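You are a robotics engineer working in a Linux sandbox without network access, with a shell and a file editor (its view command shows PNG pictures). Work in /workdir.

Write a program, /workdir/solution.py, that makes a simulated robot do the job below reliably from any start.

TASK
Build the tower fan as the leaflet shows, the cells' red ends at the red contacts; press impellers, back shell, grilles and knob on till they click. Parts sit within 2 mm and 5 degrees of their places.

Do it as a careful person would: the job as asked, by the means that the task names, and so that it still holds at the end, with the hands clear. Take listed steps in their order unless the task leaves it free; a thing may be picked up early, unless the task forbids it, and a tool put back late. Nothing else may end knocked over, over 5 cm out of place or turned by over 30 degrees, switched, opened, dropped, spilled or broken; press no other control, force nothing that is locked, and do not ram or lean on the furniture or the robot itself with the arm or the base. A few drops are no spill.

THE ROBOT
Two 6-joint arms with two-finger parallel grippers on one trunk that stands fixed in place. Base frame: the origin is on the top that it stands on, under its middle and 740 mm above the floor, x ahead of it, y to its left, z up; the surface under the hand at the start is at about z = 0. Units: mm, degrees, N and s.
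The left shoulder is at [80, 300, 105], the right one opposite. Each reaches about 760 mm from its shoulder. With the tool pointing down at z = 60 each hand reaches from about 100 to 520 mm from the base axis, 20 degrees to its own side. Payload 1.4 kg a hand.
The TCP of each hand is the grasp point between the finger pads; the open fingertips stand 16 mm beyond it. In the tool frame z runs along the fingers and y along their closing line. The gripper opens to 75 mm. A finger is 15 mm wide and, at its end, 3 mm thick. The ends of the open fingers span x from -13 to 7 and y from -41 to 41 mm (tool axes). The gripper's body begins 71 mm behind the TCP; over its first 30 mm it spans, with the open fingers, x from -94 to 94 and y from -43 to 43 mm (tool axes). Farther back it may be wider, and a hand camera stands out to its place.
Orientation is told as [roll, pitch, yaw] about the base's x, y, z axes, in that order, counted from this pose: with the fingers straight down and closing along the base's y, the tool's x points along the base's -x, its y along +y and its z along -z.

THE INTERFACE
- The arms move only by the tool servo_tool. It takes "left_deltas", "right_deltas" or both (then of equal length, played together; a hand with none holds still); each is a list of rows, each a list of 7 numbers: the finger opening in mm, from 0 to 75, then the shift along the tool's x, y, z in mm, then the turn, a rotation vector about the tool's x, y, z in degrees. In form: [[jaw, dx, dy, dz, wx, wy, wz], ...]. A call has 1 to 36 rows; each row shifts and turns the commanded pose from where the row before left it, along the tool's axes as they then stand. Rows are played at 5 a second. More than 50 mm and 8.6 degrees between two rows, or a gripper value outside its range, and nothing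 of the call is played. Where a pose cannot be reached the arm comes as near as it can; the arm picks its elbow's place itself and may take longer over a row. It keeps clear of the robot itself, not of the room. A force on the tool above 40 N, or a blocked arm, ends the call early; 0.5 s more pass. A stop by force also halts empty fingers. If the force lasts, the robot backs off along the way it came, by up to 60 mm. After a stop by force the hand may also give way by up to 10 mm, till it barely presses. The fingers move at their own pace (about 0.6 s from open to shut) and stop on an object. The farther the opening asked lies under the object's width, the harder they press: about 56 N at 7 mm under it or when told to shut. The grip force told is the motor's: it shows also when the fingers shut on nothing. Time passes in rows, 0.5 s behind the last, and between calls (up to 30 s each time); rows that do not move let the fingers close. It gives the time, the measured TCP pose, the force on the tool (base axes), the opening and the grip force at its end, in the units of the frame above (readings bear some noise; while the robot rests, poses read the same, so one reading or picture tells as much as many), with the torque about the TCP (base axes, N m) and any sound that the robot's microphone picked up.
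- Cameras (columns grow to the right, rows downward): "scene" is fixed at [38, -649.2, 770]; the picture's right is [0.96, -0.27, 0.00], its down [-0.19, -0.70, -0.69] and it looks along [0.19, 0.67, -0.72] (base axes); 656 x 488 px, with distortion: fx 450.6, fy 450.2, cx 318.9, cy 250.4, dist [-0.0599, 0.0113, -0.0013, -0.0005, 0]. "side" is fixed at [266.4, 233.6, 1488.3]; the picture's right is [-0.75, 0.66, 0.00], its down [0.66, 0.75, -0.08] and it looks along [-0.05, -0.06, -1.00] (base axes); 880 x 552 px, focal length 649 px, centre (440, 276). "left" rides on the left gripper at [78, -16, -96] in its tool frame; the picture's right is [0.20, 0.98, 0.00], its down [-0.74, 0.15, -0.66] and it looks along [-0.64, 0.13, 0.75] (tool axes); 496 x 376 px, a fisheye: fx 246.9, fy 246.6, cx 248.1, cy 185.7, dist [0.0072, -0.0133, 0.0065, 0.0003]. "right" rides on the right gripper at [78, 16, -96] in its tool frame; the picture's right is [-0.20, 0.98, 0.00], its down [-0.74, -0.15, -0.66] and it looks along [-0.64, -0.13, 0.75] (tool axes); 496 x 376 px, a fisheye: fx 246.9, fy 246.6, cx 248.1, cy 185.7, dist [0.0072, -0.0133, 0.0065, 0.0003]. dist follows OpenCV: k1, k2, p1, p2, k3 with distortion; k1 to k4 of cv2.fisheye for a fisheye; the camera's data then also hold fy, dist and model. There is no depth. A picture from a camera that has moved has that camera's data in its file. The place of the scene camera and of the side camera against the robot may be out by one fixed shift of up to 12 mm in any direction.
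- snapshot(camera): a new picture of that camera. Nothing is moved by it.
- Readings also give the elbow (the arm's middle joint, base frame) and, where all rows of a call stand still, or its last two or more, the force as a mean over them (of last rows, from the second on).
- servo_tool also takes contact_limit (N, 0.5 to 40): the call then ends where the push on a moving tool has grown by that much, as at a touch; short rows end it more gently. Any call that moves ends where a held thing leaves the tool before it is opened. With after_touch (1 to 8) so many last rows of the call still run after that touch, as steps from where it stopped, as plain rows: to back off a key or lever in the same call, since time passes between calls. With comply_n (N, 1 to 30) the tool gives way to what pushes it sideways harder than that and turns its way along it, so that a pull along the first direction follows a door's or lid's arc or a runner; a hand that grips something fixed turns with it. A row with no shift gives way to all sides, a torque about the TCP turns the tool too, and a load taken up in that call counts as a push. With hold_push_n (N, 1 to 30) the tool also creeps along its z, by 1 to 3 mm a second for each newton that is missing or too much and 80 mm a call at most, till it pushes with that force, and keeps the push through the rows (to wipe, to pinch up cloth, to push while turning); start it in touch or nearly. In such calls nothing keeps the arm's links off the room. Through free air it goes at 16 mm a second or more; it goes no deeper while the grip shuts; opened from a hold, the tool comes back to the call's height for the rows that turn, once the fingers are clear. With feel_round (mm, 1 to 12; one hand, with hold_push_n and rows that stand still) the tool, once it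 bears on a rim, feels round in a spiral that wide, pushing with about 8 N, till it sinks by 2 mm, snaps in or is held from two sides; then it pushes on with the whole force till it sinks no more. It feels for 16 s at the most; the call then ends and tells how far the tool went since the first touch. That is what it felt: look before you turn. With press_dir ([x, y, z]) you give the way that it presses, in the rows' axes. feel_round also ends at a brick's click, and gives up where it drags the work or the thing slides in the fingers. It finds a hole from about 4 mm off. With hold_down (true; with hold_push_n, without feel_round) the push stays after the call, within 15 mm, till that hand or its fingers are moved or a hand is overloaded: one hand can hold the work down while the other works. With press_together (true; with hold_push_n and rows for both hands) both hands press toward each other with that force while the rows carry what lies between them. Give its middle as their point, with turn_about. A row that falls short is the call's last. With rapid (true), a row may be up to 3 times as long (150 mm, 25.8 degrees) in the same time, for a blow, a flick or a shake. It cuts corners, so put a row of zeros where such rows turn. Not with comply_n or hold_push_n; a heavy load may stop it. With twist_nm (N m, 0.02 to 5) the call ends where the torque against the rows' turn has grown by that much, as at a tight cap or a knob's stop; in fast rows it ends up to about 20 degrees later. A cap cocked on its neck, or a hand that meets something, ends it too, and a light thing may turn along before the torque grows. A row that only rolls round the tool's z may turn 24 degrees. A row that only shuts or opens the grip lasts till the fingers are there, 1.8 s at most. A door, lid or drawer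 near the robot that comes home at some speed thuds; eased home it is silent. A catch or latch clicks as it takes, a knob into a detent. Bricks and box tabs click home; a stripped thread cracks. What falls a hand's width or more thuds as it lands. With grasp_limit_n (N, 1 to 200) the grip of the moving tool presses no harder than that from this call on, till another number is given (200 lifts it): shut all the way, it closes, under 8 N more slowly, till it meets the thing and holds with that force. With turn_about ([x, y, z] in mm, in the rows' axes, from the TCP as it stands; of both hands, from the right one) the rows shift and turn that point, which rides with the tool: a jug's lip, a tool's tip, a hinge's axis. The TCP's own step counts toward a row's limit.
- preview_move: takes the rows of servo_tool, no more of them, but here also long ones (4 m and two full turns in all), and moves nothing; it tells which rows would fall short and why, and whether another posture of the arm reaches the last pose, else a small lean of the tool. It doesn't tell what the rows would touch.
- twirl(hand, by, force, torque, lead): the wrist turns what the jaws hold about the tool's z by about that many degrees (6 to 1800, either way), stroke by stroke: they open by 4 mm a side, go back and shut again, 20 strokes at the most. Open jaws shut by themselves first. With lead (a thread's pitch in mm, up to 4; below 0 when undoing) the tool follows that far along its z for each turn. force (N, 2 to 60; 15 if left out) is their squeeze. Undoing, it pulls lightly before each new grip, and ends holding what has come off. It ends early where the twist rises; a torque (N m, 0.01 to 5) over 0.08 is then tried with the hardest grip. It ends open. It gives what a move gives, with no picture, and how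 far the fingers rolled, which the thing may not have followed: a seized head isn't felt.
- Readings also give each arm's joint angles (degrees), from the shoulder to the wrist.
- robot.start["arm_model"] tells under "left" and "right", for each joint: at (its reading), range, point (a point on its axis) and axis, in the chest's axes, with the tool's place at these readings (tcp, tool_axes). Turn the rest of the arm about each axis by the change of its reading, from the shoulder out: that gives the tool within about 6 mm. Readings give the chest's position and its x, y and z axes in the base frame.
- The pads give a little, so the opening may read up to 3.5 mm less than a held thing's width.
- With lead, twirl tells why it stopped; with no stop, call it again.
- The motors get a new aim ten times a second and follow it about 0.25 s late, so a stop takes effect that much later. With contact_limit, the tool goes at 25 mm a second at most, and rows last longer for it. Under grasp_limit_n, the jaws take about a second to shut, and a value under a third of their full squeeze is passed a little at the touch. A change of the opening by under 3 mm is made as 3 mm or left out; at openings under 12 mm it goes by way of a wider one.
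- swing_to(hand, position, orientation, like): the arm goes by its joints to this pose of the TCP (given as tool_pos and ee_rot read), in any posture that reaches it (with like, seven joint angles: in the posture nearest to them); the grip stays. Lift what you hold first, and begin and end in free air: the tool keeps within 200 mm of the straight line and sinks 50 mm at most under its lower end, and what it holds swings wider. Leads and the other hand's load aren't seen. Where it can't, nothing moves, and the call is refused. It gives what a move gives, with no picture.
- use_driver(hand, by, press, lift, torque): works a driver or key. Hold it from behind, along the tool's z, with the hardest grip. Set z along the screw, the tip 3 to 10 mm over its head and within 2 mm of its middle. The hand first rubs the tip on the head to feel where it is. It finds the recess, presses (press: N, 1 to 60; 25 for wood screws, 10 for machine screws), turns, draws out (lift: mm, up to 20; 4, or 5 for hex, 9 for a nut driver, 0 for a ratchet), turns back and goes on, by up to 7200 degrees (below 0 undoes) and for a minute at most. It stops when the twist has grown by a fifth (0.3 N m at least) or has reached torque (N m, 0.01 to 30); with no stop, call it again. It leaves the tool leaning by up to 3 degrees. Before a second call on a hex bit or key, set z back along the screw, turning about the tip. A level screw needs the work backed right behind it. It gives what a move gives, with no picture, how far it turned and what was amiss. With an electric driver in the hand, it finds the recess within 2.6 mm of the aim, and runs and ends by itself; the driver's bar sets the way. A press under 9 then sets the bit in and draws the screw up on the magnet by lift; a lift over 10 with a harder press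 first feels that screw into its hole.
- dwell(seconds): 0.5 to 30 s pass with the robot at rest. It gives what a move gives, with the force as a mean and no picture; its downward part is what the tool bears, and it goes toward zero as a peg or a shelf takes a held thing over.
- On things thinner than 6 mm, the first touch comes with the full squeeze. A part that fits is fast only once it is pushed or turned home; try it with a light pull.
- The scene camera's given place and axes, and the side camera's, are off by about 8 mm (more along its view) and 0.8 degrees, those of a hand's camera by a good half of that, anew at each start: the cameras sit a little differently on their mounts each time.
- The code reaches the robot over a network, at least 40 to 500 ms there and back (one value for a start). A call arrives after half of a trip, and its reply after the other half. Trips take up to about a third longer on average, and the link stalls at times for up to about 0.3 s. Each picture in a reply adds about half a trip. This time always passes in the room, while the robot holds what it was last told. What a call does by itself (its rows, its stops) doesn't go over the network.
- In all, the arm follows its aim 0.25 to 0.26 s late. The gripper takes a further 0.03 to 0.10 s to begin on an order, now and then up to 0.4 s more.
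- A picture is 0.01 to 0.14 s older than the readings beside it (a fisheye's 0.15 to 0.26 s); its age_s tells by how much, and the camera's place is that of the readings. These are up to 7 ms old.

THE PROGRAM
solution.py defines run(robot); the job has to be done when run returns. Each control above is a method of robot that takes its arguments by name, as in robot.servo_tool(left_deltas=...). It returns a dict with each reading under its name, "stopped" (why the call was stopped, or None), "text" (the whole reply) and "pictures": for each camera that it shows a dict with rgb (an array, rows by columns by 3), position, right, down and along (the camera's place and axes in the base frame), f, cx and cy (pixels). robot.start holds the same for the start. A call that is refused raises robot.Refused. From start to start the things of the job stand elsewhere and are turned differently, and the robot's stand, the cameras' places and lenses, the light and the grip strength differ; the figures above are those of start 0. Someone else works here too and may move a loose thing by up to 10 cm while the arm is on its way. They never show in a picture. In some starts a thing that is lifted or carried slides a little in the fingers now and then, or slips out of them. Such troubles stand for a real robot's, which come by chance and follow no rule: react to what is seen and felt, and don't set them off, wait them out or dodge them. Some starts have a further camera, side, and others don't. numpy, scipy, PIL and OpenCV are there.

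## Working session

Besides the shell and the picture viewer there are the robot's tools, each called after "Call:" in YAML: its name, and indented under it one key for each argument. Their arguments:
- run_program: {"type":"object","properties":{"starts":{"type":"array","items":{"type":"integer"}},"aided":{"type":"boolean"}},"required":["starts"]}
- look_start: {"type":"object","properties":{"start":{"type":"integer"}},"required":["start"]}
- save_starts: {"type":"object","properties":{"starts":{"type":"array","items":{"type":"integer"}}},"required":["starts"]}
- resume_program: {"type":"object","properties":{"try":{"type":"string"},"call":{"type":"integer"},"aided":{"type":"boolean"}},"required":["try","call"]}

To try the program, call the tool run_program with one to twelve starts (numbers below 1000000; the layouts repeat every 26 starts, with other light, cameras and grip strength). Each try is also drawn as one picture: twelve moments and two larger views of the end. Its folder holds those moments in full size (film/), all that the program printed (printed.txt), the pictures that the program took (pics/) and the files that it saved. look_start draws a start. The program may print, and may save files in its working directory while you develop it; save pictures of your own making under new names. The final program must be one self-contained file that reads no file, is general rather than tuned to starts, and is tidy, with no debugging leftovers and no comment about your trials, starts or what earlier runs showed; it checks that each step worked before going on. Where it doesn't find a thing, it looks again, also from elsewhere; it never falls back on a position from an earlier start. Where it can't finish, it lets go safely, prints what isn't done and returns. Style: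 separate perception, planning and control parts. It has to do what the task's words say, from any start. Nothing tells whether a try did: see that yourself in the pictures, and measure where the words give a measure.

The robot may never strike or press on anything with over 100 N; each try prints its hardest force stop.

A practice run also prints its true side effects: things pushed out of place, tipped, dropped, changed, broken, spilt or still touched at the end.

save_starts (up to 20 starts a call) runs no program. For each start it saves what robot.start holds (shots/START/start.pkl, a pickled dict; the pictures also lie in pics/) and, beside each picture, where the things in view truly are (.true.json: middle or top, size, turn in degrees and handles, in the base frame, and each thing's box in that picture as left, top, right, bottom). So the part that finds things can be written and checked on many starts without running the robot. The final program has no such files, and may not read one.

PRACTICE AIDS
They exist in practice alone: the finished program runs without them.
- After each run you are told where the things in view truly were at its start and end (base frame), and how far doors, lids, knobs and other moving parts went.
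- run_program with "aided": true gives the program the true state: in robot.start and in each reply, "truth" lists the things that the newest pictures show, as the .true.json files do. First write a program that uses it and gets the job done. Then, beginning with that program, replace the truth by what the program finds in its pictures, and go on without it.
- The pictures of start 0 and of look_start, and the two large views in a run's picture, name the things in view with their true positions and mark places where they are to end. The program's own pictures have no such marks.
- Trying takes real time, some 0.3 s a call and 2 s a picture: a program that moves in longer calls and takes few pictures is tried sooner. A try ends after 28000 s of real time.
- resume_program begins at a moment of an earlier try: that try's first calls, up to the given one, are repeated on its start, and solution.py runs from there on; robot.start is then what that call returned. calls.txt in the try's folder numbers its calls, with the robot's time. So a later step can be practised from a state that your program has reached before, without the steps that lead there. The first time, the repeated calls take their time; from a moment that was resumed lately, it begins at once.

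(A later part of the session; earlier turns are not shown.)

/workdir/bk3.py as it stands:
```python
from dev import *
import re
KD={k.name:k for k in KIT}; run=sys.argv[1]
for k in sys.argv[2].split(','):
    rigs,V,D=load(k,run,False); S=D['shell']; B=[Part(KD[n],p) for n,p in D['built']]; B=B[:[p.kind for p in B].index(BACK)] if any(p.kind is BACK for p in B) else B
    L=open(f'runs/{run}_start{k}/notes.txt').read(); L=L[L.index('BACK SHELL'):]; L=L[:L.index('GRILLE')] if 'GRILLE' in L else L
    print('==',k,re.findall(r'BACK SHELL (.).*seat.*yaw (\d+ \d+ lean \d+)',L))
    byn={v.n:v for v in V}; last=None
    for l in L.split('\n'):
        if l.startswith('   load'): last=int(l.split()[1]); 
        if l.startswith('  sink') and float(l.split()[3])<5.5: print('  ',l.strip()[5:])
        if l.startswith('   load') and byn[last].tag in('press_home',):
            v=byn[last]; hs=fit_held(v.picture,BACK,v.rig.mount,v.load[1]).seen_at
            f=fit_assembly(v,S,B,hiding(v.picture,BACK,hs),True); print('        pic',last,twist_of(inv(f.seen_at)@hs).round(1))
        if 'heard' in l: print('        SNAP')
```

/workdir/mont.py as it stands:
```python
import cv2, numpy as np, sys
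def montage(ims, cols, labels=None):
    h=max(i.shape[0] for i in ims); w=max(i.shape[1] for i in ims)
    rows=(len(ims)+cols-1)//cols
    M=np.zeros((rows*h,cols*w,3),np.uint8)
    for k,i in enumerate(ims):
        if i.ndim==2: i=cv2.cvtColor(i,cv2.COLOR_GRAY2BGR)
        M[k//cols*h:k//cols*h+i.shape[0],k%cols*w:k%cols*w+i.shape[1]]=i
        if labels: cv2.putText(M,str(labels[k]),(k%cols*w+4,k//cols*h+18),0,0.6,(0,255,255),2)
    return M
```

```bash
cd /workdir && export OMP_NUM_THREADS=1 && timeout 500 python3 bk3.py 025 72,52,53,59,61,66,67,68,69,73,74,75 2>&1 | cut -c1-140 | head -120
```

```text
== 72 [('L', '0 0 lean 0'), ('R', '180 180 lean 8'), ('L', '0 0 lean 16'), ('R', '180 180 lean 0')]
   7 h 4.13 12.24 [-3.8 1.5 4.2 -0.0 1.8 0.1] [-4.4 5.5 6.6]
   9 h 4.45 12.66 [-1.8 0.1 4.5 -0.5 1.9 -0.2] [-3.4 5.0 6.8]
   6 h 4.29 12.45 [-3.2 0.8 4.3 -0.0 1.4 0.0] [-3.7 4.4 7.1]
   6 h 4.21 12.60 [-0.8 0.8 4.2 -0.1 0.8 0.2] [-3.9 5.7 8.0]
   11 h 3.02 11.63 [-2.9 0.3 3.0 0.6 0.8 0.0] [0.3 -3.3 13.4]
        pic 921 [-1.9  0.7  5.4  0.6  2.9 -0.4]
   14 h 2.56 11.20 [-2.0 1.5 2.6 0.7 0.5 0.1] [1.6 -2.4 14.3]
        pic 988 [ 6.4  0.9  3.4  0.6 -8.9  2.7]
   12 h 1.64 10.99 [2.1 -0.7 1.6 0.2 -0.3 -0.1] [-0.3 -2.9 14.4]
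        pic 1092 [  8.    0.3   4.3   0.2 -10.9   2.1]
   7 h 5.14 10.38 [-4.4 -1.0 5.2 -0.3 1.7 0.2] [-3.0 -4.2 6.7]
   4 h -0.90 2.16 [1.2 0.1 -0.9 0.1 0.0 -0.2] [2.9 2.6 12.0]
   6 h 3.39 12.00 [-2.4 0.6 3.4 -0.5 1.2 0.2] [-5.0 6.6 6.1]
        pic 1488 [-2.  -0.3  5.1 -0.4  2.7  0.6]
   6 h 3.15 10.29 [-1.5 0.3 3.2 0.9 0.3 0.0] [2.1 -7.3 8.8]
        pic 1516 [-1.6  1.5  5.   1.2  3.1  0.3]
   6 h 3.56 12.52 [-3.1 -0.4 3.6 -0.1 1.0 0.1] [-2.9 3.8 7.2]
        pic 1570 [-1.   1.2  4.8 -0.2  3.1  0.5]
   8 h 4.13 12.37 [-0.9 0.8 4.1 -0.0 0.8 0.1] [-4.7 3.8 8.5]
   4 h 1.61 4.94 [2.0 -2.7 1.6 -0.6 -0.8 -0.0] [0.7 1.1 13.0]
        pic 1724 [15.1 -3.8  3.8 -4.  -5.5  3. ]
   6 h -2.01 5.14 [4.7 0.5 -2.0 0.1 -1.2 -0.3] [0.8 0.1 7.4]
   10 h 5.13 10.25 [-1.5 -0.4 5.1 -0.1 0.3 0.0] [-3.5 -4.7 5.8]
   7 h 5.30 8.79 [-1.1 0.3 5.3 0.1 0.5 -0.1] [-2.9 -4.2 6.3]
   4 h 3.97 9.49 [-2.6 0.5 4.0 0.0 0.7 0.3] [-4.9 -6.8 5.0]
   3 h 5.13 6.75 [1.3 -0.2 5.1 0.2 -3.6 -0.0] [-3.2 -5.5 6.0]
   4 h 4.17 9.19 [-2.1 0.6 4.2 -0.2 2.3 0.1] [-5.2 -9.2 4.5]
   4 h 0.55 8.39 [3.7 -1.2 0.5 -0.0 -0.8 0.1] [0.1 0.0 6.0]
        pic 2102 [ 6.9 -0.2  2.3  0.1 -1.6  0.1]
   8 h -4.13 3.31 [0.2 0.2 -4.1 0.4 -0.4 0.3] [-0.8 2.3 8.8]
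== 52 [('L', '0 0 lean 0')]
   4 h 3.29 10.09 [0.1 0.3 3.3 0.3 0.5 0.1] [-2.0 1.9 8.5]
        pic 664 [ 0.8  0.1  4.1  0.   1.2 -0.3]
   4 h 3.41 8.85 [-0.4 -0.1 3.4 0.2 0.7 -0.0] [-2.2 2.3 8.2]
        pic 682 [ 0.3  0.1  4.2 -0.1  1.1 -0.1]
   5 h 0.83 8.80 [0.5 -0.2 0.8 -0.1 -0.2 0.0] [0.7 1.0 11.3]
        SNAP
        pic 709 [ 0.3 -0.7  0.9 -0.2 -0.4 -0.1]
== 53 [('R', '180 180 lean 0')]
   4 h 0.92 5.44 [-0.1 1.0 0.9 0.0 -0.2 -0.2] [-3.0 -0.8 12.6]
   2 h 4.82 15.48 [1.6 -0.1 4.8 -0.0 -0.1 -0.0] [-3.5 -5.8 -2.5]
   2 h 0.93 8.06 [-0.2 0.5 0.9 0.2 0.1 0.1] [1.5 4.4 5.9]
        SNAP
        pic 653 [-0.1 -0.1  1.5 -0.   0.1  0. ]
== 59 [('R', '180 180 lean 0')]
   5 h 1.05 10.26 [-0.6 -0.1 1.1 0.0 0.0 0.0] [1.1 0.9 11.4]
        SNAP
        pic 825 [ 0.1  0.5  1.   0.1 -0.1 -0. ]
== 61 [('L', '0 0 lean 0')]
   3 h 0.70 8.21 [-0.6 -0.6 0.7 -0.0 -0.1 -0.1] [2.7 -2.9 6.7]
        SNAP
        pic 704 [-0.3 -0.6  1.2 -0.1 -0.2 -0.1]
== 66 [('R', '180 180 lean 0')]
   4 h 4.30 7.82 [-0.5 0.2 4.3 0.4 0.0 -0.3] [-0.3 -1.9 8.8]
   4 h 3.16 6.44 [-1.2 -0.2 3.2 -0.2 0.4 0.2] [-3.2 -6.2 6.7]
        pic 703 [-0.8 -0.2  4.7 -1.1  1.5 -0.2]
   7 h 2.98 8.95 [-0.4 -0.3 3.0 0.0 0.3 -0.1] [3.8 7.5 7.1]
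        SNAP
        pic 744 [ 0.2 -0.7  1.4 -0.2  0.2 -0.3]
== 67 [('L', '0 0 lean 0')]
   5 h -0.24 7.07 [-0.3 0.8 -0.2 0.1 0.1 -0.1] [-1.5 1.2 13.6]
   3 h 0.42 9.64 [0.3 0.3 0.4 -0.0 -0.0 -0.1] [2.5 -4.7 5.5]
        SNAP
        pic 667 [-0.1  0.1  1.1 -0.2 -0.2  0.3]
== 68 [('L', '0 0 lean 0')]
   2 h 0.66 7.58 [1.1 -0.5 0.7 -0.2 -0.1 -0.2] [1.0 -4.1 5.0]
        SNAP
        pic 706 [-0.1 -0.2  1.2 -0.2 -0.4 -0.2]
== 69 [('L', '0 0 lean 8')]
   4 h 3.54 9.41 [-1.3 -0.8 3.6 0.3 0.4 -0.1] [2.4 -5.8 6.9]
        SNAP
        pic 758 [-0.3  0.3  1.2  0.3  0.1 -0.2]
== 73 [('L', '0 0 lean 0')]
   3 h 0.39 9.58 [0.2 -0.2 0.4 -0.1 0.1 -0.1] [2.7 -1.0 10.4]
        SNAP
        pic 676 [ 0.1  0.1  0.5  0.1 -0.1 -0.3]
== 74 [('L', '0 0 lean 0'), ('L', '0 0 lean 0')]
   4 h 3.92 11.04 [0.1 -0.8 3.9 -0.0 -0.1 -0.1] [3.5 -4.1 8.9]
   2 h 0.81 10.25 [-0.2 -0.6 0.8 -0.1 -0.1 0.1] [3.8 -4.3 2.1]
        SNAP
        pic 740 [ 0.3 -0.8  0.8 -0.3 -0.4  0.1]
== 75 [('R', '180 180 lean 0')]
   4 h 4.29 9.63 [-0.9 0.3 4.3 -0.5 0.2 -0.2] [-4.4 -4.4 6.9]
   5 h 1.18 9.38 [-0.4 -0.2 1.2 -0.1 0.4 -0.1] [0.6 0.5 10.4]
        SNAP
        pic 756 [-0.3 -0.4  2.  -0.   0.4 -0. ]
```

```bash
cd /workdir && sed -n 253,330p runs/025_start72/notes.txt | grep -v swing_to | cut -c1-150; cat dev.py | head -40
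```

```text
BACK SHELL L [390.5 9.9 0.0] -> seat [0.0 0.0] yaw 0 0 lean 0 roll 0.00  ease 19 ck 595 t 846
  seen [384.0 15.2 1.1] truth [-60.8 -2.3 21.0] z[0.0, 43.0] tilt 0 yaw -90.0
  seen [382.5 13.3 1.5] truth [-62.7 -1.1 21.0] z[0.0, 43.0] tilt 0 yaw -90.0
  lower 2 [0.8 0.1 0.1] [1.1 0.7 2.9]
   load 612 w 59.40 0.64 0.62 [-1.0 0.2 -0.9 -0.2 -0.1 0.2]
   load 616 w 59.40 0.57 0.62 [-1.0 0.2 -0.9 -0.2 -0.2 0.2]
   asm 0.69 103 [-0.4 -0.1 0.2 0.1 -0.0 -0.0] 
  settle 0 [0.5 0.4 0.1 0.2 -0.1 -0.3]
   load 620 w 59.40 0.60 0.62 [-1.1 0.1 -0.8 -0.2 -0.2 0.2]
   asm 0.42 68 [-0.1 0.2 0.1 0.0 -0.1 -0.0] UNSEEN
   trim 10 [-1.0 0.7 -0.4] [1.3 -0.7 0.2]
   load 631 w 59.40 0.62 0.62 [-1.0 0.2 -0.9 -0.1 -0.2 0.2]
   asm 0.40 66 [0.6 0.3 -0.0 -0.0 -0.0 -0.0] UNSEEN
   trim 9 [1.3 -0.7 0.3] [0.2 -0.3 -0.1]
   load 641 w 59.40 0.61 0.62 [-1.0 0.2 -0.9 -0.2 -0.2 0.1]
   asm 0.43 70 [0.7 0.5 0.3 -0.0 -0.2 0.0] UNSEEN
  sink 3 h 10.63 17.70 [-1.8 -0.4 10.6 0.2 -0.0 0.0] [-3.9 3.0 3.7]
   load 645 w 59.40 0.57 0.62 [-1.0 0.3 -0.9 -0.1 -0.1 0.2]
   asm 0.65 137 [-0.1 -0.4 -0.1 0.0 -0.2 0.1] 
   trim 10 [0.4 -2.5 0.2] [0.0 -1.4 0.2]
   load 656 w 59.40 0.60 0.62 [-1.0 0.3 -1.0 -0.1 -0.1 0.2]
   asm 0.77 161 [0.7 0.3 0.3 -0.0 -0.4 -0.0] 
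   trim 10 [0.7 -2.2 -0.1] [1.0 -1.2 -0.6]
   load 667 w 59.20 0.60 0.62 [-1.0 0.4 -0.9 0.0 -0.0 0.2]
   asm 0.78 146 [0.7 -0.1 0.3 0.0 -0.5 -0.0] 
   trim 10 [0.6 -1.3 -0.6] [-0.4 -1.4 0.1]
   load 679 w 59.20 0.58 0.62 [-1.0 0.4 -0.9 0.0 -0.0 0.2]
   asm 0.77 135 [0.2 -0.2 0.1 -0.0 -0.3 -0.0] 
   trim 10 [0.1 -1.5 0.3] [-0.9 -1.3 -0.4]
  sink 7 h 4.13 12.24 [-3.8 1.5 4.2 -0.0 1.8 0.1] [-4.4 5.5 6.6]
   load 699 w 59.20 0.56 0.64 [-1.7 0.4 -0.7 0.1 1.4 0.1]
   asm 0.89 154 [-1.3 1.2 -0.0 -0.0 -0.4 0.0] 
   trim 8 [1.6 3.1 0.1] [-0.4 0.2 -0.3]
   load 709 w 59.20 0.58 0.64 [-1.6 0.5 -0.7 0.2 1.4 0.0]
   asm 0.72 123 [-0.6 0.4 -0.2 -0.0 -0.0 -0.0] 
   trim 10 [0.9 -3.6 -0.5] [0.5 -2.3 -1.2]
   load 721 w 59.20 0.57 0.64 [-1.7 0.4 -0.7 0.1 1.5 0.0]
   asm 0.76 132 [-0.4 0.9 -0.5 0.0 -0.2 0.1] 
   trim 10 [1.3 -2.5 -0.4] [-0.9 -1.6 1.3]
   load 733 w 59.20 0.56 0.64 [-1.7 0.4 -0.7 0.0 1.5 -0.0]
   asm 0.76 140 [-0.8 -0.3 -0.4 0.0 -0.4 0.0] 
   trim 10 [-1.3 -1.8 1.5] [0.4 -1.1 0.4]
  sink 9 h 4.45 12.66 [-1.8 0.1 4.5 -0.5 1.9 -0.2] [-3.4 5.0 6.8]
   load 756 w 59.20 0.60 0.65 [-2.4 0.4 -0.4 0.0 2.7 -0.1]
   asm 0.90 213 [-0.4 0.5 -0.1 -0.0 -0.5 -0.1] 
   trim 10 [0.8 -3.2 -0.9] [0.5 -2.1 0.1]
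   load 769 w 59.20 0.55 0.65 [-2.3 0.4 -0.4 0.0 2.7 -0.1]
   asm 0.68 115 [-0.2 0.1 -0.2 -0.0 -0.2 0.0] 
   trim 10 [1.0 -5.0 -0.0] [-0.7 -3.2 0.2]
   load 781 w 59.20 0.57 0.66 [-2.4 0.4 -0.4 0.1 3.0 -0.1]
   asm 0.62 93 [-0.1 0.3 -0.1 0.0 -0.1 0.0] 
   trim 10 [-1.0 -2.1 -0.5] [0.3 -2.0 -0.3]
   load 793 w 59.20 0.55 0.66 [-2.4 0.4 -0.4 0.0 2.9 -0.1]
   asm 0.70 114 [-0.8 0.2 -0.5 0.0 -0.3 0.0] 
   trim 10 [1.0 -2.3 -0.2] [-0.8 -2.1 -0.3]
  sink 6 h 4.29 12.45 [-3.2 0.8 4.3 -0.0 1.4 0.0] [-3.7 4.4 7.1]
   load 812 w 59.20 0.53 0.70 [-3.2 0.6 -0.2 0.2 4.7 -0.1]
   asm 0.88 157 [-0.9 0.7 0.4 -0.0 -0.4 -0.0] 
   trim 4 [1.9 4.8 0.1] [0.2 0.2 0.1]
   load 819 w 59.20 0.54 0.70 [-3.2 0.6 -0.2 0.2 4.8 -0.1]
   asm 0.56 87 [-0.6 0.3 -0.4 -0.0 0.2 0.0] 
   trim 10 [0.5 -2.1 -0.3] [-0.3 -1.7 -0.5]
   load 831 w 59.20 0.56 0.70 [-3.3 0.6 -0.2 0.2 4.9 -0.1]
   asm 0.63 97 [-0.0 0.5 0.2 -0.1 0.0 -0.0] 
   trim 10 [0.2 -1.6 -0.3] [0.4 -1.5 -1.4]
   load 843 w 59.20 0.55 0.70 [-3.2 0.6 -0.2 0.2 4.9 -0.1]
   asm 0.65 100 [-0.2 0.2 -0.5 -0.0 0.1 -0.0] 
   trim 10 [0.4 -1.8 -0.8] [0.2 -1.0 -0.4]
  sink 6 h 4.21 12.60 [-0.8 0.8 4.2 -0.1 0.8 0.2] [-3.9 5.7 8.0]
   load 862 w 59.20 0.55 0.70 [-4.2 0.5 0.2 0.2 6.9 -0.2]
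   asm 0.85 182 [-0.7 0.6 0.3 -0.1 -0.4 -0.1] 
   trim 4 [2.8 1.4 0.5] [0.4 -0.1 0.2]
   load 869 w 59.20 0.54 0.69 [-4.4 0.4 0.3 -0.0 7.1 -0.2]
   asm 0.54 77 [0.1 -0.5 -0.2 0.0 -0.0 -0.0] 
   trim 10 [0.2 -3.0 0.3] [-0.9 -1.5 -0.1]
   load 881 w 59.20 0.58 0.69 [-4.4 0.4 0.3 -0.0 7.2 -0.2]
   asm 0.69 102 [-0.7 0.4 -0.3 0.0 -0.0 0.0] 
   trim 10 [0.5 -2.0 0.6] [0.1 -1.0 -0.3]
from fan import *; import lib,pickle,glob,time,sys
from mont import montage
np.set_printoptions(precision=2,suppress=True,linewidth=170)
KS=[0,1,3,5,6,9,11,14,16,18,21,23]
ldp=lib.ldp
def NOM(h): s=SIDES[h]; return flat(78,-16*s,-96,90-11.6*s)@pose(turn=(-41,0,0))
def show(P,items=(),s=2,box=None,gain=1.3,mask=None):
    im=np.clip(P.rgb[:,:,::-1]*gain,0,255).astype(np.uint8)
    if mask is not None: im[mask>0,1]//=2
    x0,y0,x1,y1=box if box is not None else (0,0,496,376)
    im=cv2.warpAffine(im,np.array([[s,0,(.5-x0)*s-.5],[0,s,(.5-y0)*s-.5]],float),(int((x1-x0)*s),int((y1-y0)*s)),flags=cv2.INTER_CUBIC)
    for it in items:
        T,O=it[:2]; col=it[2] if len(it)>2 else (0,0,255)
        if callable(O): e=inv(T)[:3,3]; O=O(e,max(1,norm(e)/120))
        for u in (P.project(apply(T,O[:,:3]))+.5-(x0,y0))*s-.5:
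            if abs(u).max()<3000: cv2.circle(im,(int(u[0]*16),int(u[1]*16)),6 if s>2 else 1,col,-1,cv2.LINE_AA,4)
    return im
def crop(P,T,items,r=45,s=4,c=(0,0,10),**k):
    u=P.project(apply(T,c)); return show(P,items,s,(u[0]-r,u[1]-r,u[0]+r,u[1]+r),**k)
def out(ims,cols,lab=None,f='a'): cv2.imwrite(f'/workdir/v/{f}.png',montage(ims,cols,lab))
def scan(k,run='009'):
    D=ldp(f'runs/{run}_start{k}/scan.pkl'); rigs={h:Rig(SIDES[h],np.array([.5,25,75,81,89.3,.7])) for h in SIDES}; V=[]; way={}
    for d in D:
        h=d['h']; way[h]=np.where(abs(d['dir'])>1.5,np.sign(d['dir']),way.get(h,0))
        V.append(View(Picture(d['pic'],d['r'][h+'_grip_width']),rigs[h],read_joints(d['r'],h),way[h]))
    for r in rigs.values():
        Ps=[v.picture for v in V if v.rig is r]; r.learn_mount([Ps[i] for i in (0,3,7,7)])
        for P in Ps: hide_hand(P,r.mount)
    return rigs,V[:12],D[0]['r']['truth']
def picfiles(k,run): return sorted((f for f in glob.glob(f'runs/{run}_start{k}/pics/*.png') if '/000_' not in f),key=lambda f:int(f.split('/')[-1].split('_')[0]))
def load(k,run='010',fresh=True):
    D=ldp(f'runs/{run}_start{k}/log.pkl'); rigs={h:Rig(SIDES[h],np.array([.5,25,75,81,89.3,.7])) for h in SIDES} if fresh else D['rigs']; V=[]
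    fs=picfiles(k,run)[-len(D['log']):]
    for l in D['log']:
        if 'rgb' not in l['pic']: l['pic']['rgb']=cv2.imread(fs[len(V)])[:,:,::-1]
        v=View(Picture(l['pic'],l['jaw']),rigs[l['h']],l['q'],l['way']); v.tag=l['tag']; v.truth=l.get('truth'); v.h=l['h']; v.t=l['t']; v.n=l.get('n'); v.load=l.get('load'); V.append(v)
    for h,r in rigs.items():
        if fresh: r.learn_mount([v.picture for v in V if v.h==h][:5])
    for v in V: hide_hand(v.picture,v.rig.mount)
    return rigs,V,D
```

```bash
cd /workdir && cat src/h_world.py
```

```text
# ===================================================== perception: the model of the room

MAP_CELL = 8.0
MAP = np.stack(np.broadcast_arrays(np.arange(-300, 900, MAP_CELL)[:, None], np.arange(-960, 960, MAP_CELL), 0.0), -1)
LEAFLET_HALF, LEAFLET_TOP, LEAFLET_LEAN = 214, 270, 31  # it faces the robot and leans away from it
WALL_GAP = 14.0                                         # between the table's edge and a wall

# A post (x, y, radius, top) is an upright cylinder on the table. These are the feet of the mast and the arms.
FIXTURES = np.array([(0, 0, 56, 57), (0, 0, 34, 116)]
                    + [(ARM_BASE[0], side * ARM_BASE[1] + y, 45, 59) for side in (-1, 1) for y in range(-72, 73, 24)])


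@dataclass(eq=False)
class Part:
    """A part, with its pose on the table or, once it is built in, in the front shell's frame."""
    kind: Kind
    pose: np.ndarray
    merit: float = 1.0


def bodies_at(posts, frame):
    """Posts moved to a level frame."""
    return [(*apply(frame, (x, y, 0))[:2], radius, top + frame[2, 3]) for x, y, radius, top in posts]


def overlap(first, second):
    a, b = (np.array(bodies_at(part.kind.bodies, part.pose)) for part in (first, second))
    return (a[:, None, 2] + b[:, 2] - norm(a[:, None, :2] - b[:, :2])).max()


def map_index(points):
    at = np.clip(np.rint((np.asarray(points)[..., :2] - MAP[0, 0, :2]) / MAP_CELL), 0, np.array(MAP.shape[:2]) - 1)
    return at[..., 0].astype(int), at[..., 1].astype(int)


def distance_from(mask):
    return MAP_CELL * cv2.distanceTransform((~mask).astype(np.uint8), cv2.DIST_L2, 5)


def corner_distance(first, second):
    """The distance from a body, given those from two of its faces; below 0 inside."""
    return np.hypot(np.maximum(first, 0), np.maximum(second, 0)) + np.minimum(np.maximum(first, second), 0)


def in_view(picture, camera, places):
    """How well, from 0 to 1, a camera at a pose shows each of the places."""
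    points = apply(inv(camera), places)
    return np.clip((370 - norm(points)) / 120, 0, 1) * (picture.lookup(picture.hidden, picture.project(points)) == 0)


class World:
    """What is known of the table and the things on it."""

    def __init__(self):
        self.shell = None
        self.loose, self.built = [], []
        self.views = []
        self.table = self.edges = self.leaflet = self.clutter = None
        self.doubt = np.ones(MAP.shape[:2])             # how well a part may lie unseen at each place
        self.mishaps = []                               # (rig, tool's pose, weight) where a step did not work

    def draw_map(self):
        """Maps the bare table and its edges, the leaflet, and slate-grey low things such as the cells' cradle."""
        table, pale, slate, seen = sums = np.zeros((4, *MAP.shape[:2]))
        for view in self.views:
            masks = [from_above(view, colour, MAP) for colour in ('table', 'pale', 'slate')]
            sums += np.minimum(1, 300 / norm(MAP - view.camera[:3, 3])) ** 3 * [*(mask for mask, _ in masks), masks[0][1]]
        self.table = table > 0.5 * pale + 0.05
        plain = table > 0.45 * seen + 0.02
        xs, ys = MAP[plain.sum(1) > 30, 0, 0], MAP[0, plain.sum(0) > 30, 1]
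        self.edges = np.array([[xs[0], ys[0]], [xs[-1], ys[-1]]])
        ahead, aside, _ = grid((0, 0), LEAFLET_HALF + 40, MAP_CELL, 0).transpose(2, 0, 1)
        inside, near = (ahead >= 0) & (abs(aside) < LEAFLET_HALF), abs(ahead + 1) < 32
        score = spread_over((table - pale) / (seen + 0.02), near * (1.0 - 2 * inside))
        score[MAP[..., 0] > self.edges[1, 0] - 60] = 0
        self.leaflet = MAP[np.unravel_index(score.argmax(), score.shape)][:2] - (MAP_CELL / 2, 0)
        low = (slate > 0.6 * seen) & (self.inside(MAP) > 15) & (MAP[..., 0] > ARM_BASE[0] + 50)
        low &= (abs(apply(inv(self.shell), MAP)) > (SHELL_END + 30, 45, 99)).any(2)
        low = cv2.morphologyEx(low.astype(np.uint8), cv2.MORPH_OPEN, np.ones((3, 3), np.uint8)) > 0
        self.clutter = [(x, y, 0.7 * MAP_CELL, CRADLE_HEIGHT + 3) for x, y, _ in MAP[low]]

    def from_leaflet(self, points):
        x, y, z = np.moveaxis(points, -1, 0)
        front = (self.leaflet[0] - x) * math.cos(LEAFLET_LEAN * RAD) + z * math.sin(LEAFLET_LEAN * RAD)
        return corner_distance(front, abs(y - self.leaflet[1]) - LEAFLET_HALF)

    def headroom(self, points):
        """How far each point is from the leaflet, and from walls at the table's far edge and sides."""
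        to_walls = np.minimum((self.edges[1] - points[:, :2]).min(1), points[:, 1] - self.edges[0, 1]) + WALL_GAP
        return np.minimum(to_walls, corner_distance(self.from_leaflet(points), points[:, 2] - LEAFLET_TOP))

    def inside(self, places):
        """How far each place is from the table's edges and the leaflet; below 0 beyond them."""
        to_edges = np.minimum(places[..., :2] - self.edges[0], self.edges[1] - places[..., :2]).min(-1)
        return np.minimum(to_edges, self.from_leaflet(places))

    def start_over(self):
        """Forgets the loose parts, and finds the back shell anew."""
        self.loose, self.doubt = [], np.ones(MAP.shape[:2])
        self.seek_back_shell(self.views)

    def seek_back_shell(self, views):
        back = find_shell(views, back_outline, 0, self.shell)
        if back is not None and not any(part.kind is BACK for part in self.built):
            self.loose = [part for part in self.loose if part.kind is not BACK] + [Part(BACK, back, 9)]

    def take_stock(self, view):
        """Takes in the small parts that a view shows, and forgets those in whose place it shows bare table."""
        for part in list(self.loose):
            spots = apply(part.pose, [(x + radius * 0.6 * math.cos(angle), y + radius * 0.6 * math.sin(angle), top / 2)
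                                      for x, y, radius, top in part.kind.bodies for angle in range(6)])
            if from_above(view, 'table', spots)[0].mean() > 0.9 and in_view(view.picture, view.camera, spots).min() > 0.9:
                self.lose(part, part.pose)
        self.doubt *= 1 - 0.8 * in_view(view.picture, view.camera, MAP)
        for found in detect(view, KIT):
            self.note(*found)
        self.weed_out()

    def lose(self, part, frame):
        """Takes in that a part is somewhere round a frame, or farther off."""
        self.loose = [other for other in self.loose if other is not part]
        self.doubt += 0.1 + 3 * (norm(MAP - frame[:3, 3]) < 140)

    def note(self, kind, seen, merit):
        """Takes in that a part was seen at a pose, and gives the part."""
        for part in self.loose:
            if part.kind is kind and norm((part.pose - seen)[:2, 3]) < 17:
                if merit > part.merit / 2:
                    turns = round(wrap(yaw_of(part.pose) - yaw_of(seen)) / (kind.period or 360))
                    part.pose = levelled(seen @ flat(0, 0, 0, turns * kind.period), lying_height(kind, seen))
                part.merit += merit
                return part
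        self.loose.append(Part(kind, levelled(seen, lying_height(kind, seen)), merit))
        return self.loose[-1]

    def weed_out(self):
        """Forgets parts that lie off the table, or where another one or the front shell is."""
        kept = [Part(BACK, self.shell)]
        for part in sorted(self.loose, key=lambda part: -part.merit * (0.3 if part.kind is KNOB else 1)):
            if self.inside(part.pose[:3, 3]) > -5 and all(overlap(part, other) < 12 for other in kept):
                kept.append(part)
        self.loose = kept[1:]

    def of_kind(self, kind):
        return [part for part in self.loose if part.kind is kind]

    def lacks(self, kind):
        """Whether fewer parts of a kind are well known than the fan needs."""
        return sum(part.kind is kind and part.merit > 0.45 for part in self.loose + self.built) < KIT[kind]

    def blame(self, rig, tool):
        """How like a pose of an arm's tool is to those where a step did not work."""
        return sum(weight * math.exp(-norm(twist_of(inv(tool) @ other) / (25, 25, 25, 14, 14, 30)) ** 2)
                   for blamed, other, weight in self.mishaps if blamed is rig)

    def posts(self, without=None):
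        """All low things on the table."""
        rows = self.clutter + bodies_at(in_line(SHELL_END + 3, 32, 0) + in_line(SHELL_END + 26, 38, -15), self.shell)
        for part in self.built:
            rows += bodies_at(part.kind.bodies, self.shell @ part.pose)
        for part in self.loose:
            rows += bodies_at(part.kind.bodies, part.pose) if part is not without else []
        return np.array(rows)


def lying_height(kind, seen):
    return CRADLE_HEIGHT if kind is CELL and seen[2, 3] > CRADLE_HEIGHT / 2 else 0.0


def sight_part(view, part, doubt):
    """A fit of a loose part near its known pose, or None if it isn't plainly seen there."""
    middle = apply(inv(view.camera), part.pose[:3, 3])
    if part.kind is not BACK and view.picture.lookup(view.picture.hidden, view.picture.project(middle)):
        return None
    fit = sight(view, part.kind, part.pose, doubt, (0, -17, 17) if part.kind is IMPELLER else (0,))
    enough = 0.72 if part.kind.colour == 'pale' else 0.57
    return fit if fit.support > enough and fit.shown > (0.25 if part.kind is BACK else 0.6) else None


def in_cradle(view, cell):
    """Whether the cradle shows right beside a cell at a pose."""
    strips = ([(x, side * y, -6) for x in range(-12, 13, 3) for y in range(13, 22)] for side in (-1, 1))
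    return any(from_above(view, 'slate', apply(cell, strip))[0].mean() > 0.55 for strip in strips)


def locate(view, part, doubt):
    """The level pose of a loose part as a close view shows it, or None."""
    eye = view.camera[:3, 3]
    for z in (CRADLE_HEIGHT, 0) if part.kind is CELL else (0,):
        fit = sight_part(view, Part(part.kind, levelled(part.pose, z)), doubt)
        if fit:
            seen = view.camera @ fit.seen_at
            there = flat(*eye + (seen[:3, 3] - eye) * (z - eye[2]) / (seen[2, 3] - eye[2]), yaw_of(seen))
            if z == 0 or in_cradle(view, there):
                seen = view.camera @ fit_outline(view.picture, part.kind.outline, inv(view.camera) @ there,
                                                 (3, 3, 0.5 if part.kind is CELL else 1, 0.4, 0.4, 3), (4, 3, 2, 2)).seen_at
                return levelled(seen, seen[2, 3])
    return None


def calibrate_on_parts(world, rigs, sightings):
    """Refines the rigs, the shell's pose and the parts' poses together; sightings are those of the shell."""
    marks = [part for part in world.loose if part.kind is not CELL]
    sightings = sightings + [(view, part, fit) for view in world.views for part in marks
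                             if norm(part.pose[:3, 3] - view.camera[:3, 3]) < 340
                             for fit in [sight_part(view, part, 8)] if fit]
    places = {'shell': world.shell, **{part: part.pose for part in marks}}
    calibrate(rigs, places, sightings, 5)
    world.shell = places['shell']
    for part in marks:
        part.pose = places[part]


def built_outline(part, outline_of, eye, spacing):
    """A built-in part's outline in the front shell's frame."""
    return placed(part.pose, outline_of(apply(inv(part.pose), eye), spacing))


def unhidden(rows, eye, built):
    """An outline in the front shell's frame, without what the shell and the parts in it hide."""
    closed = any(part.kind is BACK for part in built)
    rows = rows[rows[:, 2] > -4]
    for part in built:
        for x, y, radius, top in part.kind.bodies if not closed or part.kind is GRILLE else []:
            rows = in_sight(rows, eye, [(-1, radius - 0.3, 0.5, top - 0.8)], part.pose @ flat(x, y))
    return rows


def assembly_outline(built, floor):
    """The outline function of the front shell with the parts that are built into it, from the height floor up."""
    def free_of(kind):
        return [x for x in WELLS if not any(p.kind is kind and abs(p.pose[0, 3] - x) < 20 for p in built)]

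    def outline(eye, spacing):
        back = [part for part in built if part.kind is BACK]
        if back:
            shown = [part for part in built if part.kind is GRILLE]
            rows = [built_outline(back[0], functools.partial(back_outline, collars=free_of(GRILLE)), eye, spacing)]
        else:
            shown = [part for part in built if part.kind in (DUCT, BOARD)
                     or part.kind is MOTOR and any(abs(part.pose[0, 3] - x) < 20 for x in free_of(DUCT))]
            rows = [front_outline(eye, spacing, free_of(MOTOR))]
        rows = np.vstack(rows + [built_outline(part, part.kind.outline, eye, spacing) for part in shown])
        return unhidden(rows[rows[:, 2] > floor], eye, built)

    return outline


def fit_assembly(view, shell, built, hidden, covered):
    """A fit of the assembly near its known pose. If the back shell covers it, only the ducts' tops count."""
    return fit_outline(view.picture, assembly_outline(built, COLLAR_FOOT if covered else -4), inv(view.camera) @ shell,
                       (2, 2, 1, 0.4, 0.4, 0.25 if covered else 0.5), (8, 6, 4, 3, 2, 2), hidden)


def sits(view, shell, part, built):
    """Whether a view shows a part at its pose in the shell, beside the others that are built in."""
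    others = [other for other in built if part.kind is not BACK and norm((other.pose - part.pose)[:2, 3]) > 10]

    def outline(eye, spacing):
        eye = apply(part.pose, eye)
        return placed(inv(part.pose), unhidden(built_outline(part, part.kind.outline, eye, spacing), eye, others))

    expected = inv(view.camera) @ shell @ part.pose
    fit = fit_outline(view.picture, outline, expected, (1, 1, 2, 1, 1, 5), (7, 5, 4, 3, 2, 2))
    off = inv(expected) @ fit.seen_at
    return fit.support > 0.4 and norm(off[:2, 3]) < 2.3 and abs(off[2, 3]) < 3 and tilt_of(off) < 4


def fit_held(picture, kind, mount, gripped):
    """A fit of a held part near its pose as it was gripped or, if that is clearly better, slid or tilted."""
    def fit(held, reach, spread):
        expected = inv(mount) @ held
        start = expected if kind is BACK else seek(picture, kind.outline, expected, reach, picture.hidden)[1]
        return fit_outline(picture, kind.outline, expected, spread, (6, 5, 4, 3, 2, 2, 2), start=start)

    close = fit(gripped, 8, (2.5, 2.5, 1.2, 0.7, 0.7, 6))
    if close.support > 0.88:
        return close
    wide = max((fit(pose((0, 0, slide), (0, tilt, 0)) @ gripped @ flat(0, 0, 0, yaw), 14, (4, 4, 2.5, 2.5, 2.5, 8))
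                for slide in (0, 5) for tilt in (0, -7, 7) for yaw in ((0, -17, 17) if kind is IMPELLER else (0,))),
               key=lambda fit: fit.support)
    return wide if wide.support > close.support + 0.12 else close


def hiding(picture, kind, seen_at):
    """What the hand and a held part cover in a picture. The back shell leaves a view through its collars."""
    def covered(rings, margin):
        mask = np.zeros_like(picture.hidden)
        picture.cover(mask, apply(seen_at, np.vstack(rings)[:, :3]), margin)
        return mask

    rims = [ring(radius, z, 4, ANY, x, y) for x, y, radius, top in kind.bodies for z in (0, top)]
    hidden = np.max([covered(rims[first:first + 4], 3) for first in range(0, max(1, len(rims) - 2), 2)], 0)
    for x in WELLS if kind is BACK else []:
        hidden &= 1 - np.min([covered([ring(22, z, 2, ANY, x)], 0) for z in (COLLAR_TOP, COLLAR_FOOT)], 0)
    return hidden | picture.hidden
```

```bash
cd /workdir && cat src/e_fit.py src/g_find.py; for k in 52 53 59 61 66 67 68 69 72 73 74 75; do awk '/^BACK/{f=1} f' runs/025_start$k/notes.txt | grep -E "seen|load" | head -3 | cut -c1-100 | tr '\n' '|' | sed 's/z\[[^|]*//g'; echo; done
```

```text
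# ============================================================ perception: fitting

class Fit:
    """A thing's pose in the camera's frame, and how well the picture bears it out."""

    def __init__(self, seen_at, information, matched, shown, total):
        self.seen_at, self.information, self.matched = seen_at, information, matched
        self.support = matched / max(shown, 1)
        self.shown = shown / max(total, 1)


def outline_for(outline_of, seen_at, coarseness=1.0):
    eye = inv(seen_at)[:3, 3]
    return outline_of(eye, coarseness * max(1.0, norm(eye) / 120))


def fit_outline(picture, outline_of, expected, spread, reaches, hidden=None, start=None, coarseness=1.0):
    """Fits a thing that is expected at a pose in the camera's frame, give or take a twist of the size spread.

    Blur moves all edges a little toward their darker sides; that shift is fitted along with the pose.
    """
    hidden = picture.hidden if hidden is None else hidden
    seen_at = expected if start is None else start
    prior = np.diag(1 / np.square([*spread, 0.15]))
    for count, reach in enumerate(reaches):
        if count % 3 == 0:
            outline = outline_for(outline_of, seen_at, coarseness)
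        offset, strength, slope = match_outline(picture, outline, seen_at, reach, hidden)
        slope = np.hstack([slope, np.ones((len(slope), 1))])
        pull, step = prior @ np.append(twist_of(inv(seen_at) @ expected), 0), np.zeros(7)
        for _ in range(2):
            weight = 0.25 * edge_weights(offset - slope @ step, strength, reach)
            information = slope.T @ (slope * weight[:, None])
            step = np.linalg.solve(information + prior, slope.T @ (weight * offset) + pull)
        seen_at = moved(seen_at, step[:6])
    matched = np.sum((abs(offset - slope @ step) < 0.85) & (strength > 2.5))
    shared = information[6, :6]
    information = information[:6, :6] - np.outer(shared, shared) / (information[6, 6] + prior[6, 6])
    return Fit(seen_at, information, matched, len(offset), len(outline))


def closing_in(reach):
    """Search widths in pixels, from reach down to the finest."""
    return [max(2, round(reach * 0.72 ** step)) for step in range(3 + round(math.log(reach / 2) / 0.33))]


def seek(picture, outline_of, seen_at, reach, hidden):
    """Shifts a pose across the view, by up to reach pixels, till its outline lies on edges. Gives a score, too."""
    outline = placed(seen_at, outline_for(outline_of, seen_at, 2.0))
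    pixels = picture.project(outline[:, :3])
    along = picture.project(outline[:, :3] + 0.01 * outline[:, 3:6]) - pixels
    across = 2 * along[:, ::-1] * (1, -1) / (norm(along)[:, None] + 1e-9)
    steps = 2.0 * np.arange(-math.ceil(reach / 2), math.ceil(reach / 2) + 1)
    shifts = np.stack(np.meshgrid(steps, steps), -1).reshape(-1, 1, 2)
    change = (picture.sample(pixels + shifts + across) - picture.sample(pixels + shifts - across)) * outline[:, 6:]
    scores = (np.clip(change.sum(2) / 20, -0.5, 1) * (picture.lookup(hidden, pixels + shifts) == 0)).mean(1)
    middle = outline[:, :3].mean(0)
    there = picture.rays(picture.project(middle) + shifts[scores.argmax(), 0]) * norm(middle)
    return scores.max(), pose(there - middle) @ seen_at


# A finger's corners, with y counted outward from its pad: the tip, then up its outer edge, and up its back edge.
FINGER_FRONT = np.array([[4.8, 0, 16.2], [6.4, 1.8, 13.6], [7.0, 6.4, -13.5], [7.4, 23.2, -54.6], [4.5, 23.4, -61.8]])
FINGER_BACK = np.array([[-56.0, 1.7, -43.4], [-8.2, -0.4, 14.1], [4.8, 0, 16.2]])


def finger(corners, jaw, side):
    return (corners + (0, jaw / 2, 0)) * (1, side, 1)


def finger_outline(jaw):
    edges = [FINGER_FRONT, FINGER_BACK] if jaw > 60 else [FINGER_FRONT]
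    return np.vstack([polyline(finger(corners, jaw, side), 2, np.multiply(RED, side))
                      for side in (-1, 1) for corners in edges])


def hide_hand(picture, mount):
    """Marks what the hand itself covers in the picture."""
    tool = inv(mount)
    for side in (-1, 1):
        tip = np.vstack([FINGER_FRONT[:3], FINGER_BACK[1:], (-31, 0, -16)])
        root = np.vstack([FINGER_FRONT[2:], (-31, 0, -16), (-80, 0, -68), (-60, 20, -68), (8, 23, -68), (8, 0, -68)])
        for corners in (tip, root):
            picture.cover(picture.hidden, apply(tool, finger(corners, picture.jaw, side)), 2)
    plate = [(x, y, z) for x, z in ((7, -69), (7, -95), (-40, -69)) for y in np.linspace(-52, 52, 5)]
    picture.cover(picture.hidden, apply(tool, plate), 3)


def fit_mount(pictures, nominal):
    """Where the camera sits on the tool, from the fingers' outlines. Gives the pose and its information matrix."""
    prior = np.diag(1 / np.square([4, 4, 7, 0.5, 0.5, 0.5]))
    best = (-1, nominal, prior)
    for depth in (0, -8, 8):
        mount = moved(nominal, (0, 0, depth, 0, 0, 0))
        for reach in [20] + closing_in(20):
            information, pull, matched = prior.copy(), prior @ twist_of(inv(mount) @ nominal), 0
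            for picture in pictures:
                offset, strength, slope = match_outline(picture, finger_outline(picture.jaw), inv(mount), reach,
                                                        picture.hidden)
                weight = edge_weights(offset, strength, reach) * 0.1 / len(pictures)
                slope = -slope @ adjoint(mount)
                information += slope.T @ (slope * weight[:, None])
                pull += slope.T @ (weight * offset)
                matched += np.sum((abs(offset) < 0.7) & (strength > 2.5))
            mount = moved(mount, np.linalg.solve(information, pull))
        best = max(best, (matched, mount, information), key=lambda found: found[0])
    return best[1:]


# ===================================================== perception: finding the parts

CRADLE_HEIGHT = 8.0                                     # a cell may lie in a cradle


@functools.lru_cache(24)
def colour_masks(picture):
    """Which pixels have the table's colour, and which that of some part."""
    light = np.log(picture.rgb + 8)
    tone = np.stack([light[..., 1], light[..., 1] - light[..., 0], light[..., 2] - light[..., 1]], -1)
    brown = (picture.hidden == 0) & (abs(tone[..., 1] + 0.15) < 0.15) & (abs(tone[..., 2] + 0.2) < 0.14)
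    table = np.median(tone[brown][::7], 0) if brown.sum() > 3000 else np.array([4.65, -0.13, -0.15])
    bright, green, blue = (tone - table).transpose(2, 0, 1)
    return {'table': (abs(bright) < 0.45) & (abs(green) < 0.1) & (abs(blue) < 0.11),
            'pale': (bright > 0.22) & (blue > 0.02) & (blue < 0.4) & (green > 0) & (green < 0.35),
            'slate': (bright < -0.2) & (abs(green + blue - 0.37) < 0.22) & (abs(green - blue) < 0.2),
            'yellow': (blue < -0.4) & (green < 0.12) & (green > -0.35),
            'lime': (blue < -0.17) & (green > 0.14) & (bright > 0.15),
            'leaf': (green > 0.35) & (blue < 0.05) & (bright < 0.4),
            'blue': green + blue > 0.7}


def from_above(view, colour, places):
    """Which of the places show the colour, and which are in plain sight."""
    points = apply(inv(view.camera), places)
    pixels = view.picture.project(points)
    plain = (view.picture.lookup(view.picture.hidden, pixels) == 0) & (points[..., 2] > 0)
    return view.picture.lookup(colour_masks(view.picture)[colour], pixels) & plain, plain


def grid(centre, half, cell, z):
    steps = cell * np.arange(-round(half / cell), round(half / cell) + 1)
    return np.stack(np.broadcast_arrays(centre[0] + steps[:, None], centre[1] + steps, z), -1)


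def spread_over(values, kernel):
    return cv2.filter2D(values.astype(np.float32), -1, kernel.astype(np.float32), borderType=cv2.BORDER_CONSTANT)


def blue_bars(view):
    """Rough poses of the blue bars of a shell's size in a view, the likeliest first."""
    places, patch = grid(view.camera[:2, 3], 450, 6, 30), grid((0, 0), SHELL_END + 30, 6, 0)
    blue, plain = from_above(view, 'blue', places)
    if blue.sum() < 70:
        return []
    yaws, scores = np.arange(0, 180, 6), []
    for yaw in yaws:
        along, across, _ = abs(patch @ rot((0, 0, yaw))).transpose(2, 0, 1)
        inside, around = (along < SHELL_END) & (across < SHELL_HALF), (along < SHELL_END + 25) & (across < 50)
        scores.append(spread_over(blue, 2.7 * inside - around) - spread_over(plain, 0.7 * inside))
    best, which = np.max(scores, 0), np.argmax(scores, 0)
    bars = []
    while len(bars) < 2 and best.max() > 60:
        at = np.unravel_index(best.argmax(), best.shape)
        bars.append(flat(*places[at][:2], 0, yaws[which[at]]))
        local = apply(inv(bars[-1]), places)
        best[(abs(local[..., 0]) < 2 * SHELL_END) & (abs(local[..., 1]) < 55)] = 0
    return bars


def fit_bar(view, outline_of, guesses, spread=(25, 15, 12, 3, 3, 5)):
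    """The best fit of a shell's outline, starting from each of some rough poses."""
    world = inv(view.camera)
    rough = [fit_outline(view.picture, outline_of, world @ guess, spread, (14, 11, 8, 6, 4, 3), coarseness=3)
             for guess in guesses]
    best = max(rough, key=lambda fit: fit.matched * fit.support)
    return fit_outline(view.picture, outline_of, best.seen_at, spread, (6, 4, 3, 2))


def find_shell(views, outline_of, z, taken=None):
    """A shell's rough pose, from views that may be out by some degrees, or None. It isn't near the pose taken."""
    found = []
    for view in sorted(views, key=lambda view: -colour_masks(view.picture)['blue'].sum()):
        for bar in blue_bars(view):
            if taken is not None and abs((inv(taken) @ bar)[1, 3]) < 45:
                continue
            fit = fit_bar(view, outline_of, [bar @ flat(x, 0, z, yaw) for yaw in (0, 180) for x in (0, -30, 30)])
            if fit.support > 0.8 and fit.shown > 0.3:
                found.append((fit.shown * fit.support ** 8, levelled(view.camera @ fit.seen_at, z)))
                if fit.support > 0.92 and fit.shown > 0.5:
                    return found[-1][1]
    return max(found, key=lambda item: item[0])[1] if found else None


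def sight_front_shell(view, shell, widely):
    """A fit of the empty front shell near its known pose, or None."""
    shifts = itertools.product((0, -25, 25), (0, -20, 20)) if widely else [(0, 0)]
    fit = fit_bar(view, front_outline, [shell @ flat(x, y) for x, y in shifts])
    near = norm((view.camera @ fit.seen_at - shell)[:3, 3]) < (45 if widely else 15)
    return fit if near and fit.support > 0.72 and fit.shown > 0.2 else None


def levelled(frame, z):
    return flat(frame[0, 3], frame[1, 3], z, yaw_of(frame))


def sight(view, kind, guess, doubt, yaws=(0,), hidden=None):
    """The best fit of a part that lies level, within doubt mm of the guess and turned by one of the yaws."""
    picture, world = view.picture, inv(view.camera)
    hidden = picture.hidden if hidden is None else hidden
    if kind is BACK:
        return fit_bar(view, kind.outline, [guess], (doubt, doubt, 3, 1, 1, 3))
    reach = doubt * picture.focal[0] / norm((world @ guess)[:3, 3])
    starts = sorted((seek(picture, kind.outline, world @ guess @ flat(0, 0, 0, yaw), reach, hidden) for yaw in yaws),
                    key=lambda start: -start[0])
    fits = [fit_outline(picture, kind.outline, world @ levelled(view.camera @ start, guess[2, 3]),
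                        (doubt, doubt, 1 + doubt / 6, 0.4, 0.4, 8), (5, 4, 3, 2, 2), hidden, start)
            for _, start in starts[:2]]
    return max(fits, key=lambda fit: fit.support)


def blobs(view, colour, inner, outer, z, least):
    """Places where a ring or spot of the colour, with these radii and at that height, stands out."""
    places = grid(view.camera[:2, 3], 340, 3.5, z)
    (coloured, plain), (table, _) = from_above(view, colour, places), from_above(view, 'table', places)
    radius = norm(grid((0, 0), outer + 30, 3.5, 0))
    within, around, beyond = (radius >= inner) & (radius <= outer), abs(radius - outer - 14) < 4, radius > outer + 16

    def share(mask, kernel):
        return spread_over(mask, kernel) / (spread_over(plain, kernel) + 0.05 * kernel.sum())

    likely = (spread_over(plain, within) > 0.6 * within.sum()) & (share(table, beyond) > 0.15)
    score = cv2.GaussianBlur((share(coloured, within) - 1.2 * share(coloured, around)) * likely, (0, 0), 0.7)
    return places[(score > least) & (score >= cv2.dilate(score, (radius < outer + 6).astype(np.uint8))), :2]


# Kinds that look alike from afar, and the inner radius, outer radius, height and least contrast of their spot.
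SPOTS = [((MOTOR, DUCT, GRILLE), 14, 25, 22, 0.17), ((KNOB,), 0, 11, 12, 0.5), ((IMPELLER,), 0, 16, 7, 0.35),
         ((CELL,), 0, 16, 12, 0.25), ((BOARD,), 0, 20, 1, 0.2)]


def detect(view, kinds):
    """The small parts of these kinds that a view shows plainly, as (kind, pose, merit)."""
    found = []
    for alike, *spot in SPOTS:
        if not set(alike) & set(kinds):
            continue
        for x, y in blobs(view, alike[0].colour, *spot):
            tries = [(kind, sight(view, kind, flat(x, y, CRADLE_HEIGHT / 2 * (kind is CELL)), 12,
                                  np.arange(0, kind.period or 1, 10))) for kind in alike]
            kind, fit = max(tries, key=lambda tried: tried[1].support)
            seen = view.camera @ fit.seen_at
            if kind in kinds and fit.support > 0.7 and fit.shown > 0.6 and abs(seen[2, 3]) < 12 and tilt_of(seen) < 3:
                found.append((kind, seen, fit.support ** 3 * fit.shown * 200 / norm(fit.seen_at[:3, 3])))
    return found


  seen [383.4 138.1 -0.0] truth [0.1 -0.4 21.0] |  seen [384.6 137.4 -0.2] truth [-0.7 -1.6 21.0] |   load 627 w 59.20 0.71 0.51 [-0.5 0.3 0.4 0.0 -0.5 0.0]|
  seen [343.7 -2.7 -0.1] truth [-1.3 -1.2 21.0] |  seen [345.1 -2.5 0.5] truth [-1.5 0.2 21.0] |   load 598 w 59.40 0.75 0.61 [-0.7 -0.4 -0.3 -0.1 -0.3 -0.1]|
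  seen [418.5 -210.7 0.7] truth [0.6 -1.9 21.0] |  seen [420.5 -210.2 0.4] truth [0.5 -3.9 21.0] |   load 793 w 59.20 0.82 0.45 [-0.1 0.5 0.8 0.4 0.3 0.1]|
  seen [415.3 148.4 0.4] truth [0.3 -0.4 21.0] |  seen [415.4 148.3 0.4] truth [0.2 -0.5 21.0] |   load 661 w 59.50 0.69 0.60 [0.3 0.3 -0.2 -0.0 -0.3 -0.1]|
  seen [413.7 42.5 -0.0] truth [-1.5 0.3 21.0] |  seen [413.9 42.3 0.5] truth [-1.3 0.4 21.0] |   load 651 w 59.20 0.79 0.55 [-0.2 0.5 -1.2 0.3 0.3 0.1]|
  seen [412.4 54.1 1.2] truth [-0.1 0.4 21.0] |  seen [414.0 53.0 1.6] truth [1.1 1.9 21.0] |   load 588 w 59.30 0.83 0.57 [0.9 -0.3 -0.6 -0.1 0.1 -0.2]|
  seen [282.4 194.8 0.2] truth [-1.2 -0.4 21.0] |  seen [283.1 195.5 -0.3] truth [-0.5 -1.1 21.0] |   load 642 w 59.20 0.69 0.48 [-0.2 0.4 0.1 0.0 -0.3 0.0]|
  seen [393.1 22.8 0.5] truth [0.7 -1.2 21.0] |  seen [392.8 20.0 0.5] truth [-2.1 -0.6 21.0] |   load 730 w 59.50 0.80 0.71 [-1.2 -0.0 0.0 -0.1 -0.3 -0.0]|
  seen [384.0 15.2 1.1] truth [-60.8 -2.3 21.0] |  seen [382.5 13.3 1.5] truth [-62.7 -1.1 21.0] |   load 612 w 59.40 0.64 0.62 [-1.0 0.2 -0.9 -0.2 -0.1 0.2]|
  seen [375.0 202.6 0.4] truth [1.7 3.0 21.0] |  seen [374.0 204.0 0.2] truth [3.1 3.9 21.0] |   load 637 w 59.20 0.70 0.56 [1.2 0.1 0.4 -0.1 -0.3 -0.2]|
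  seen [473.6 180.6 1.7] truth [3.9 2.0 21.0] |  seen [473.8 180.6 3.0] truth [3.8 1.8 21.0] |   load 671 w 59.20 0.70 0.55 [0.4 0.4 -0.1 0.1 -0.6 -0.4]|
  seen [422.3 -56.6 -0.0] truth [1.8 1.3 21.0] |  seen [424.4 -57.6 0.0] truth [0.3 -0.5 21.0] |   load 703 w 59.40 0.82 0.48 [0.3 0.5 0.3 0.3 0.3 0.2]|
```

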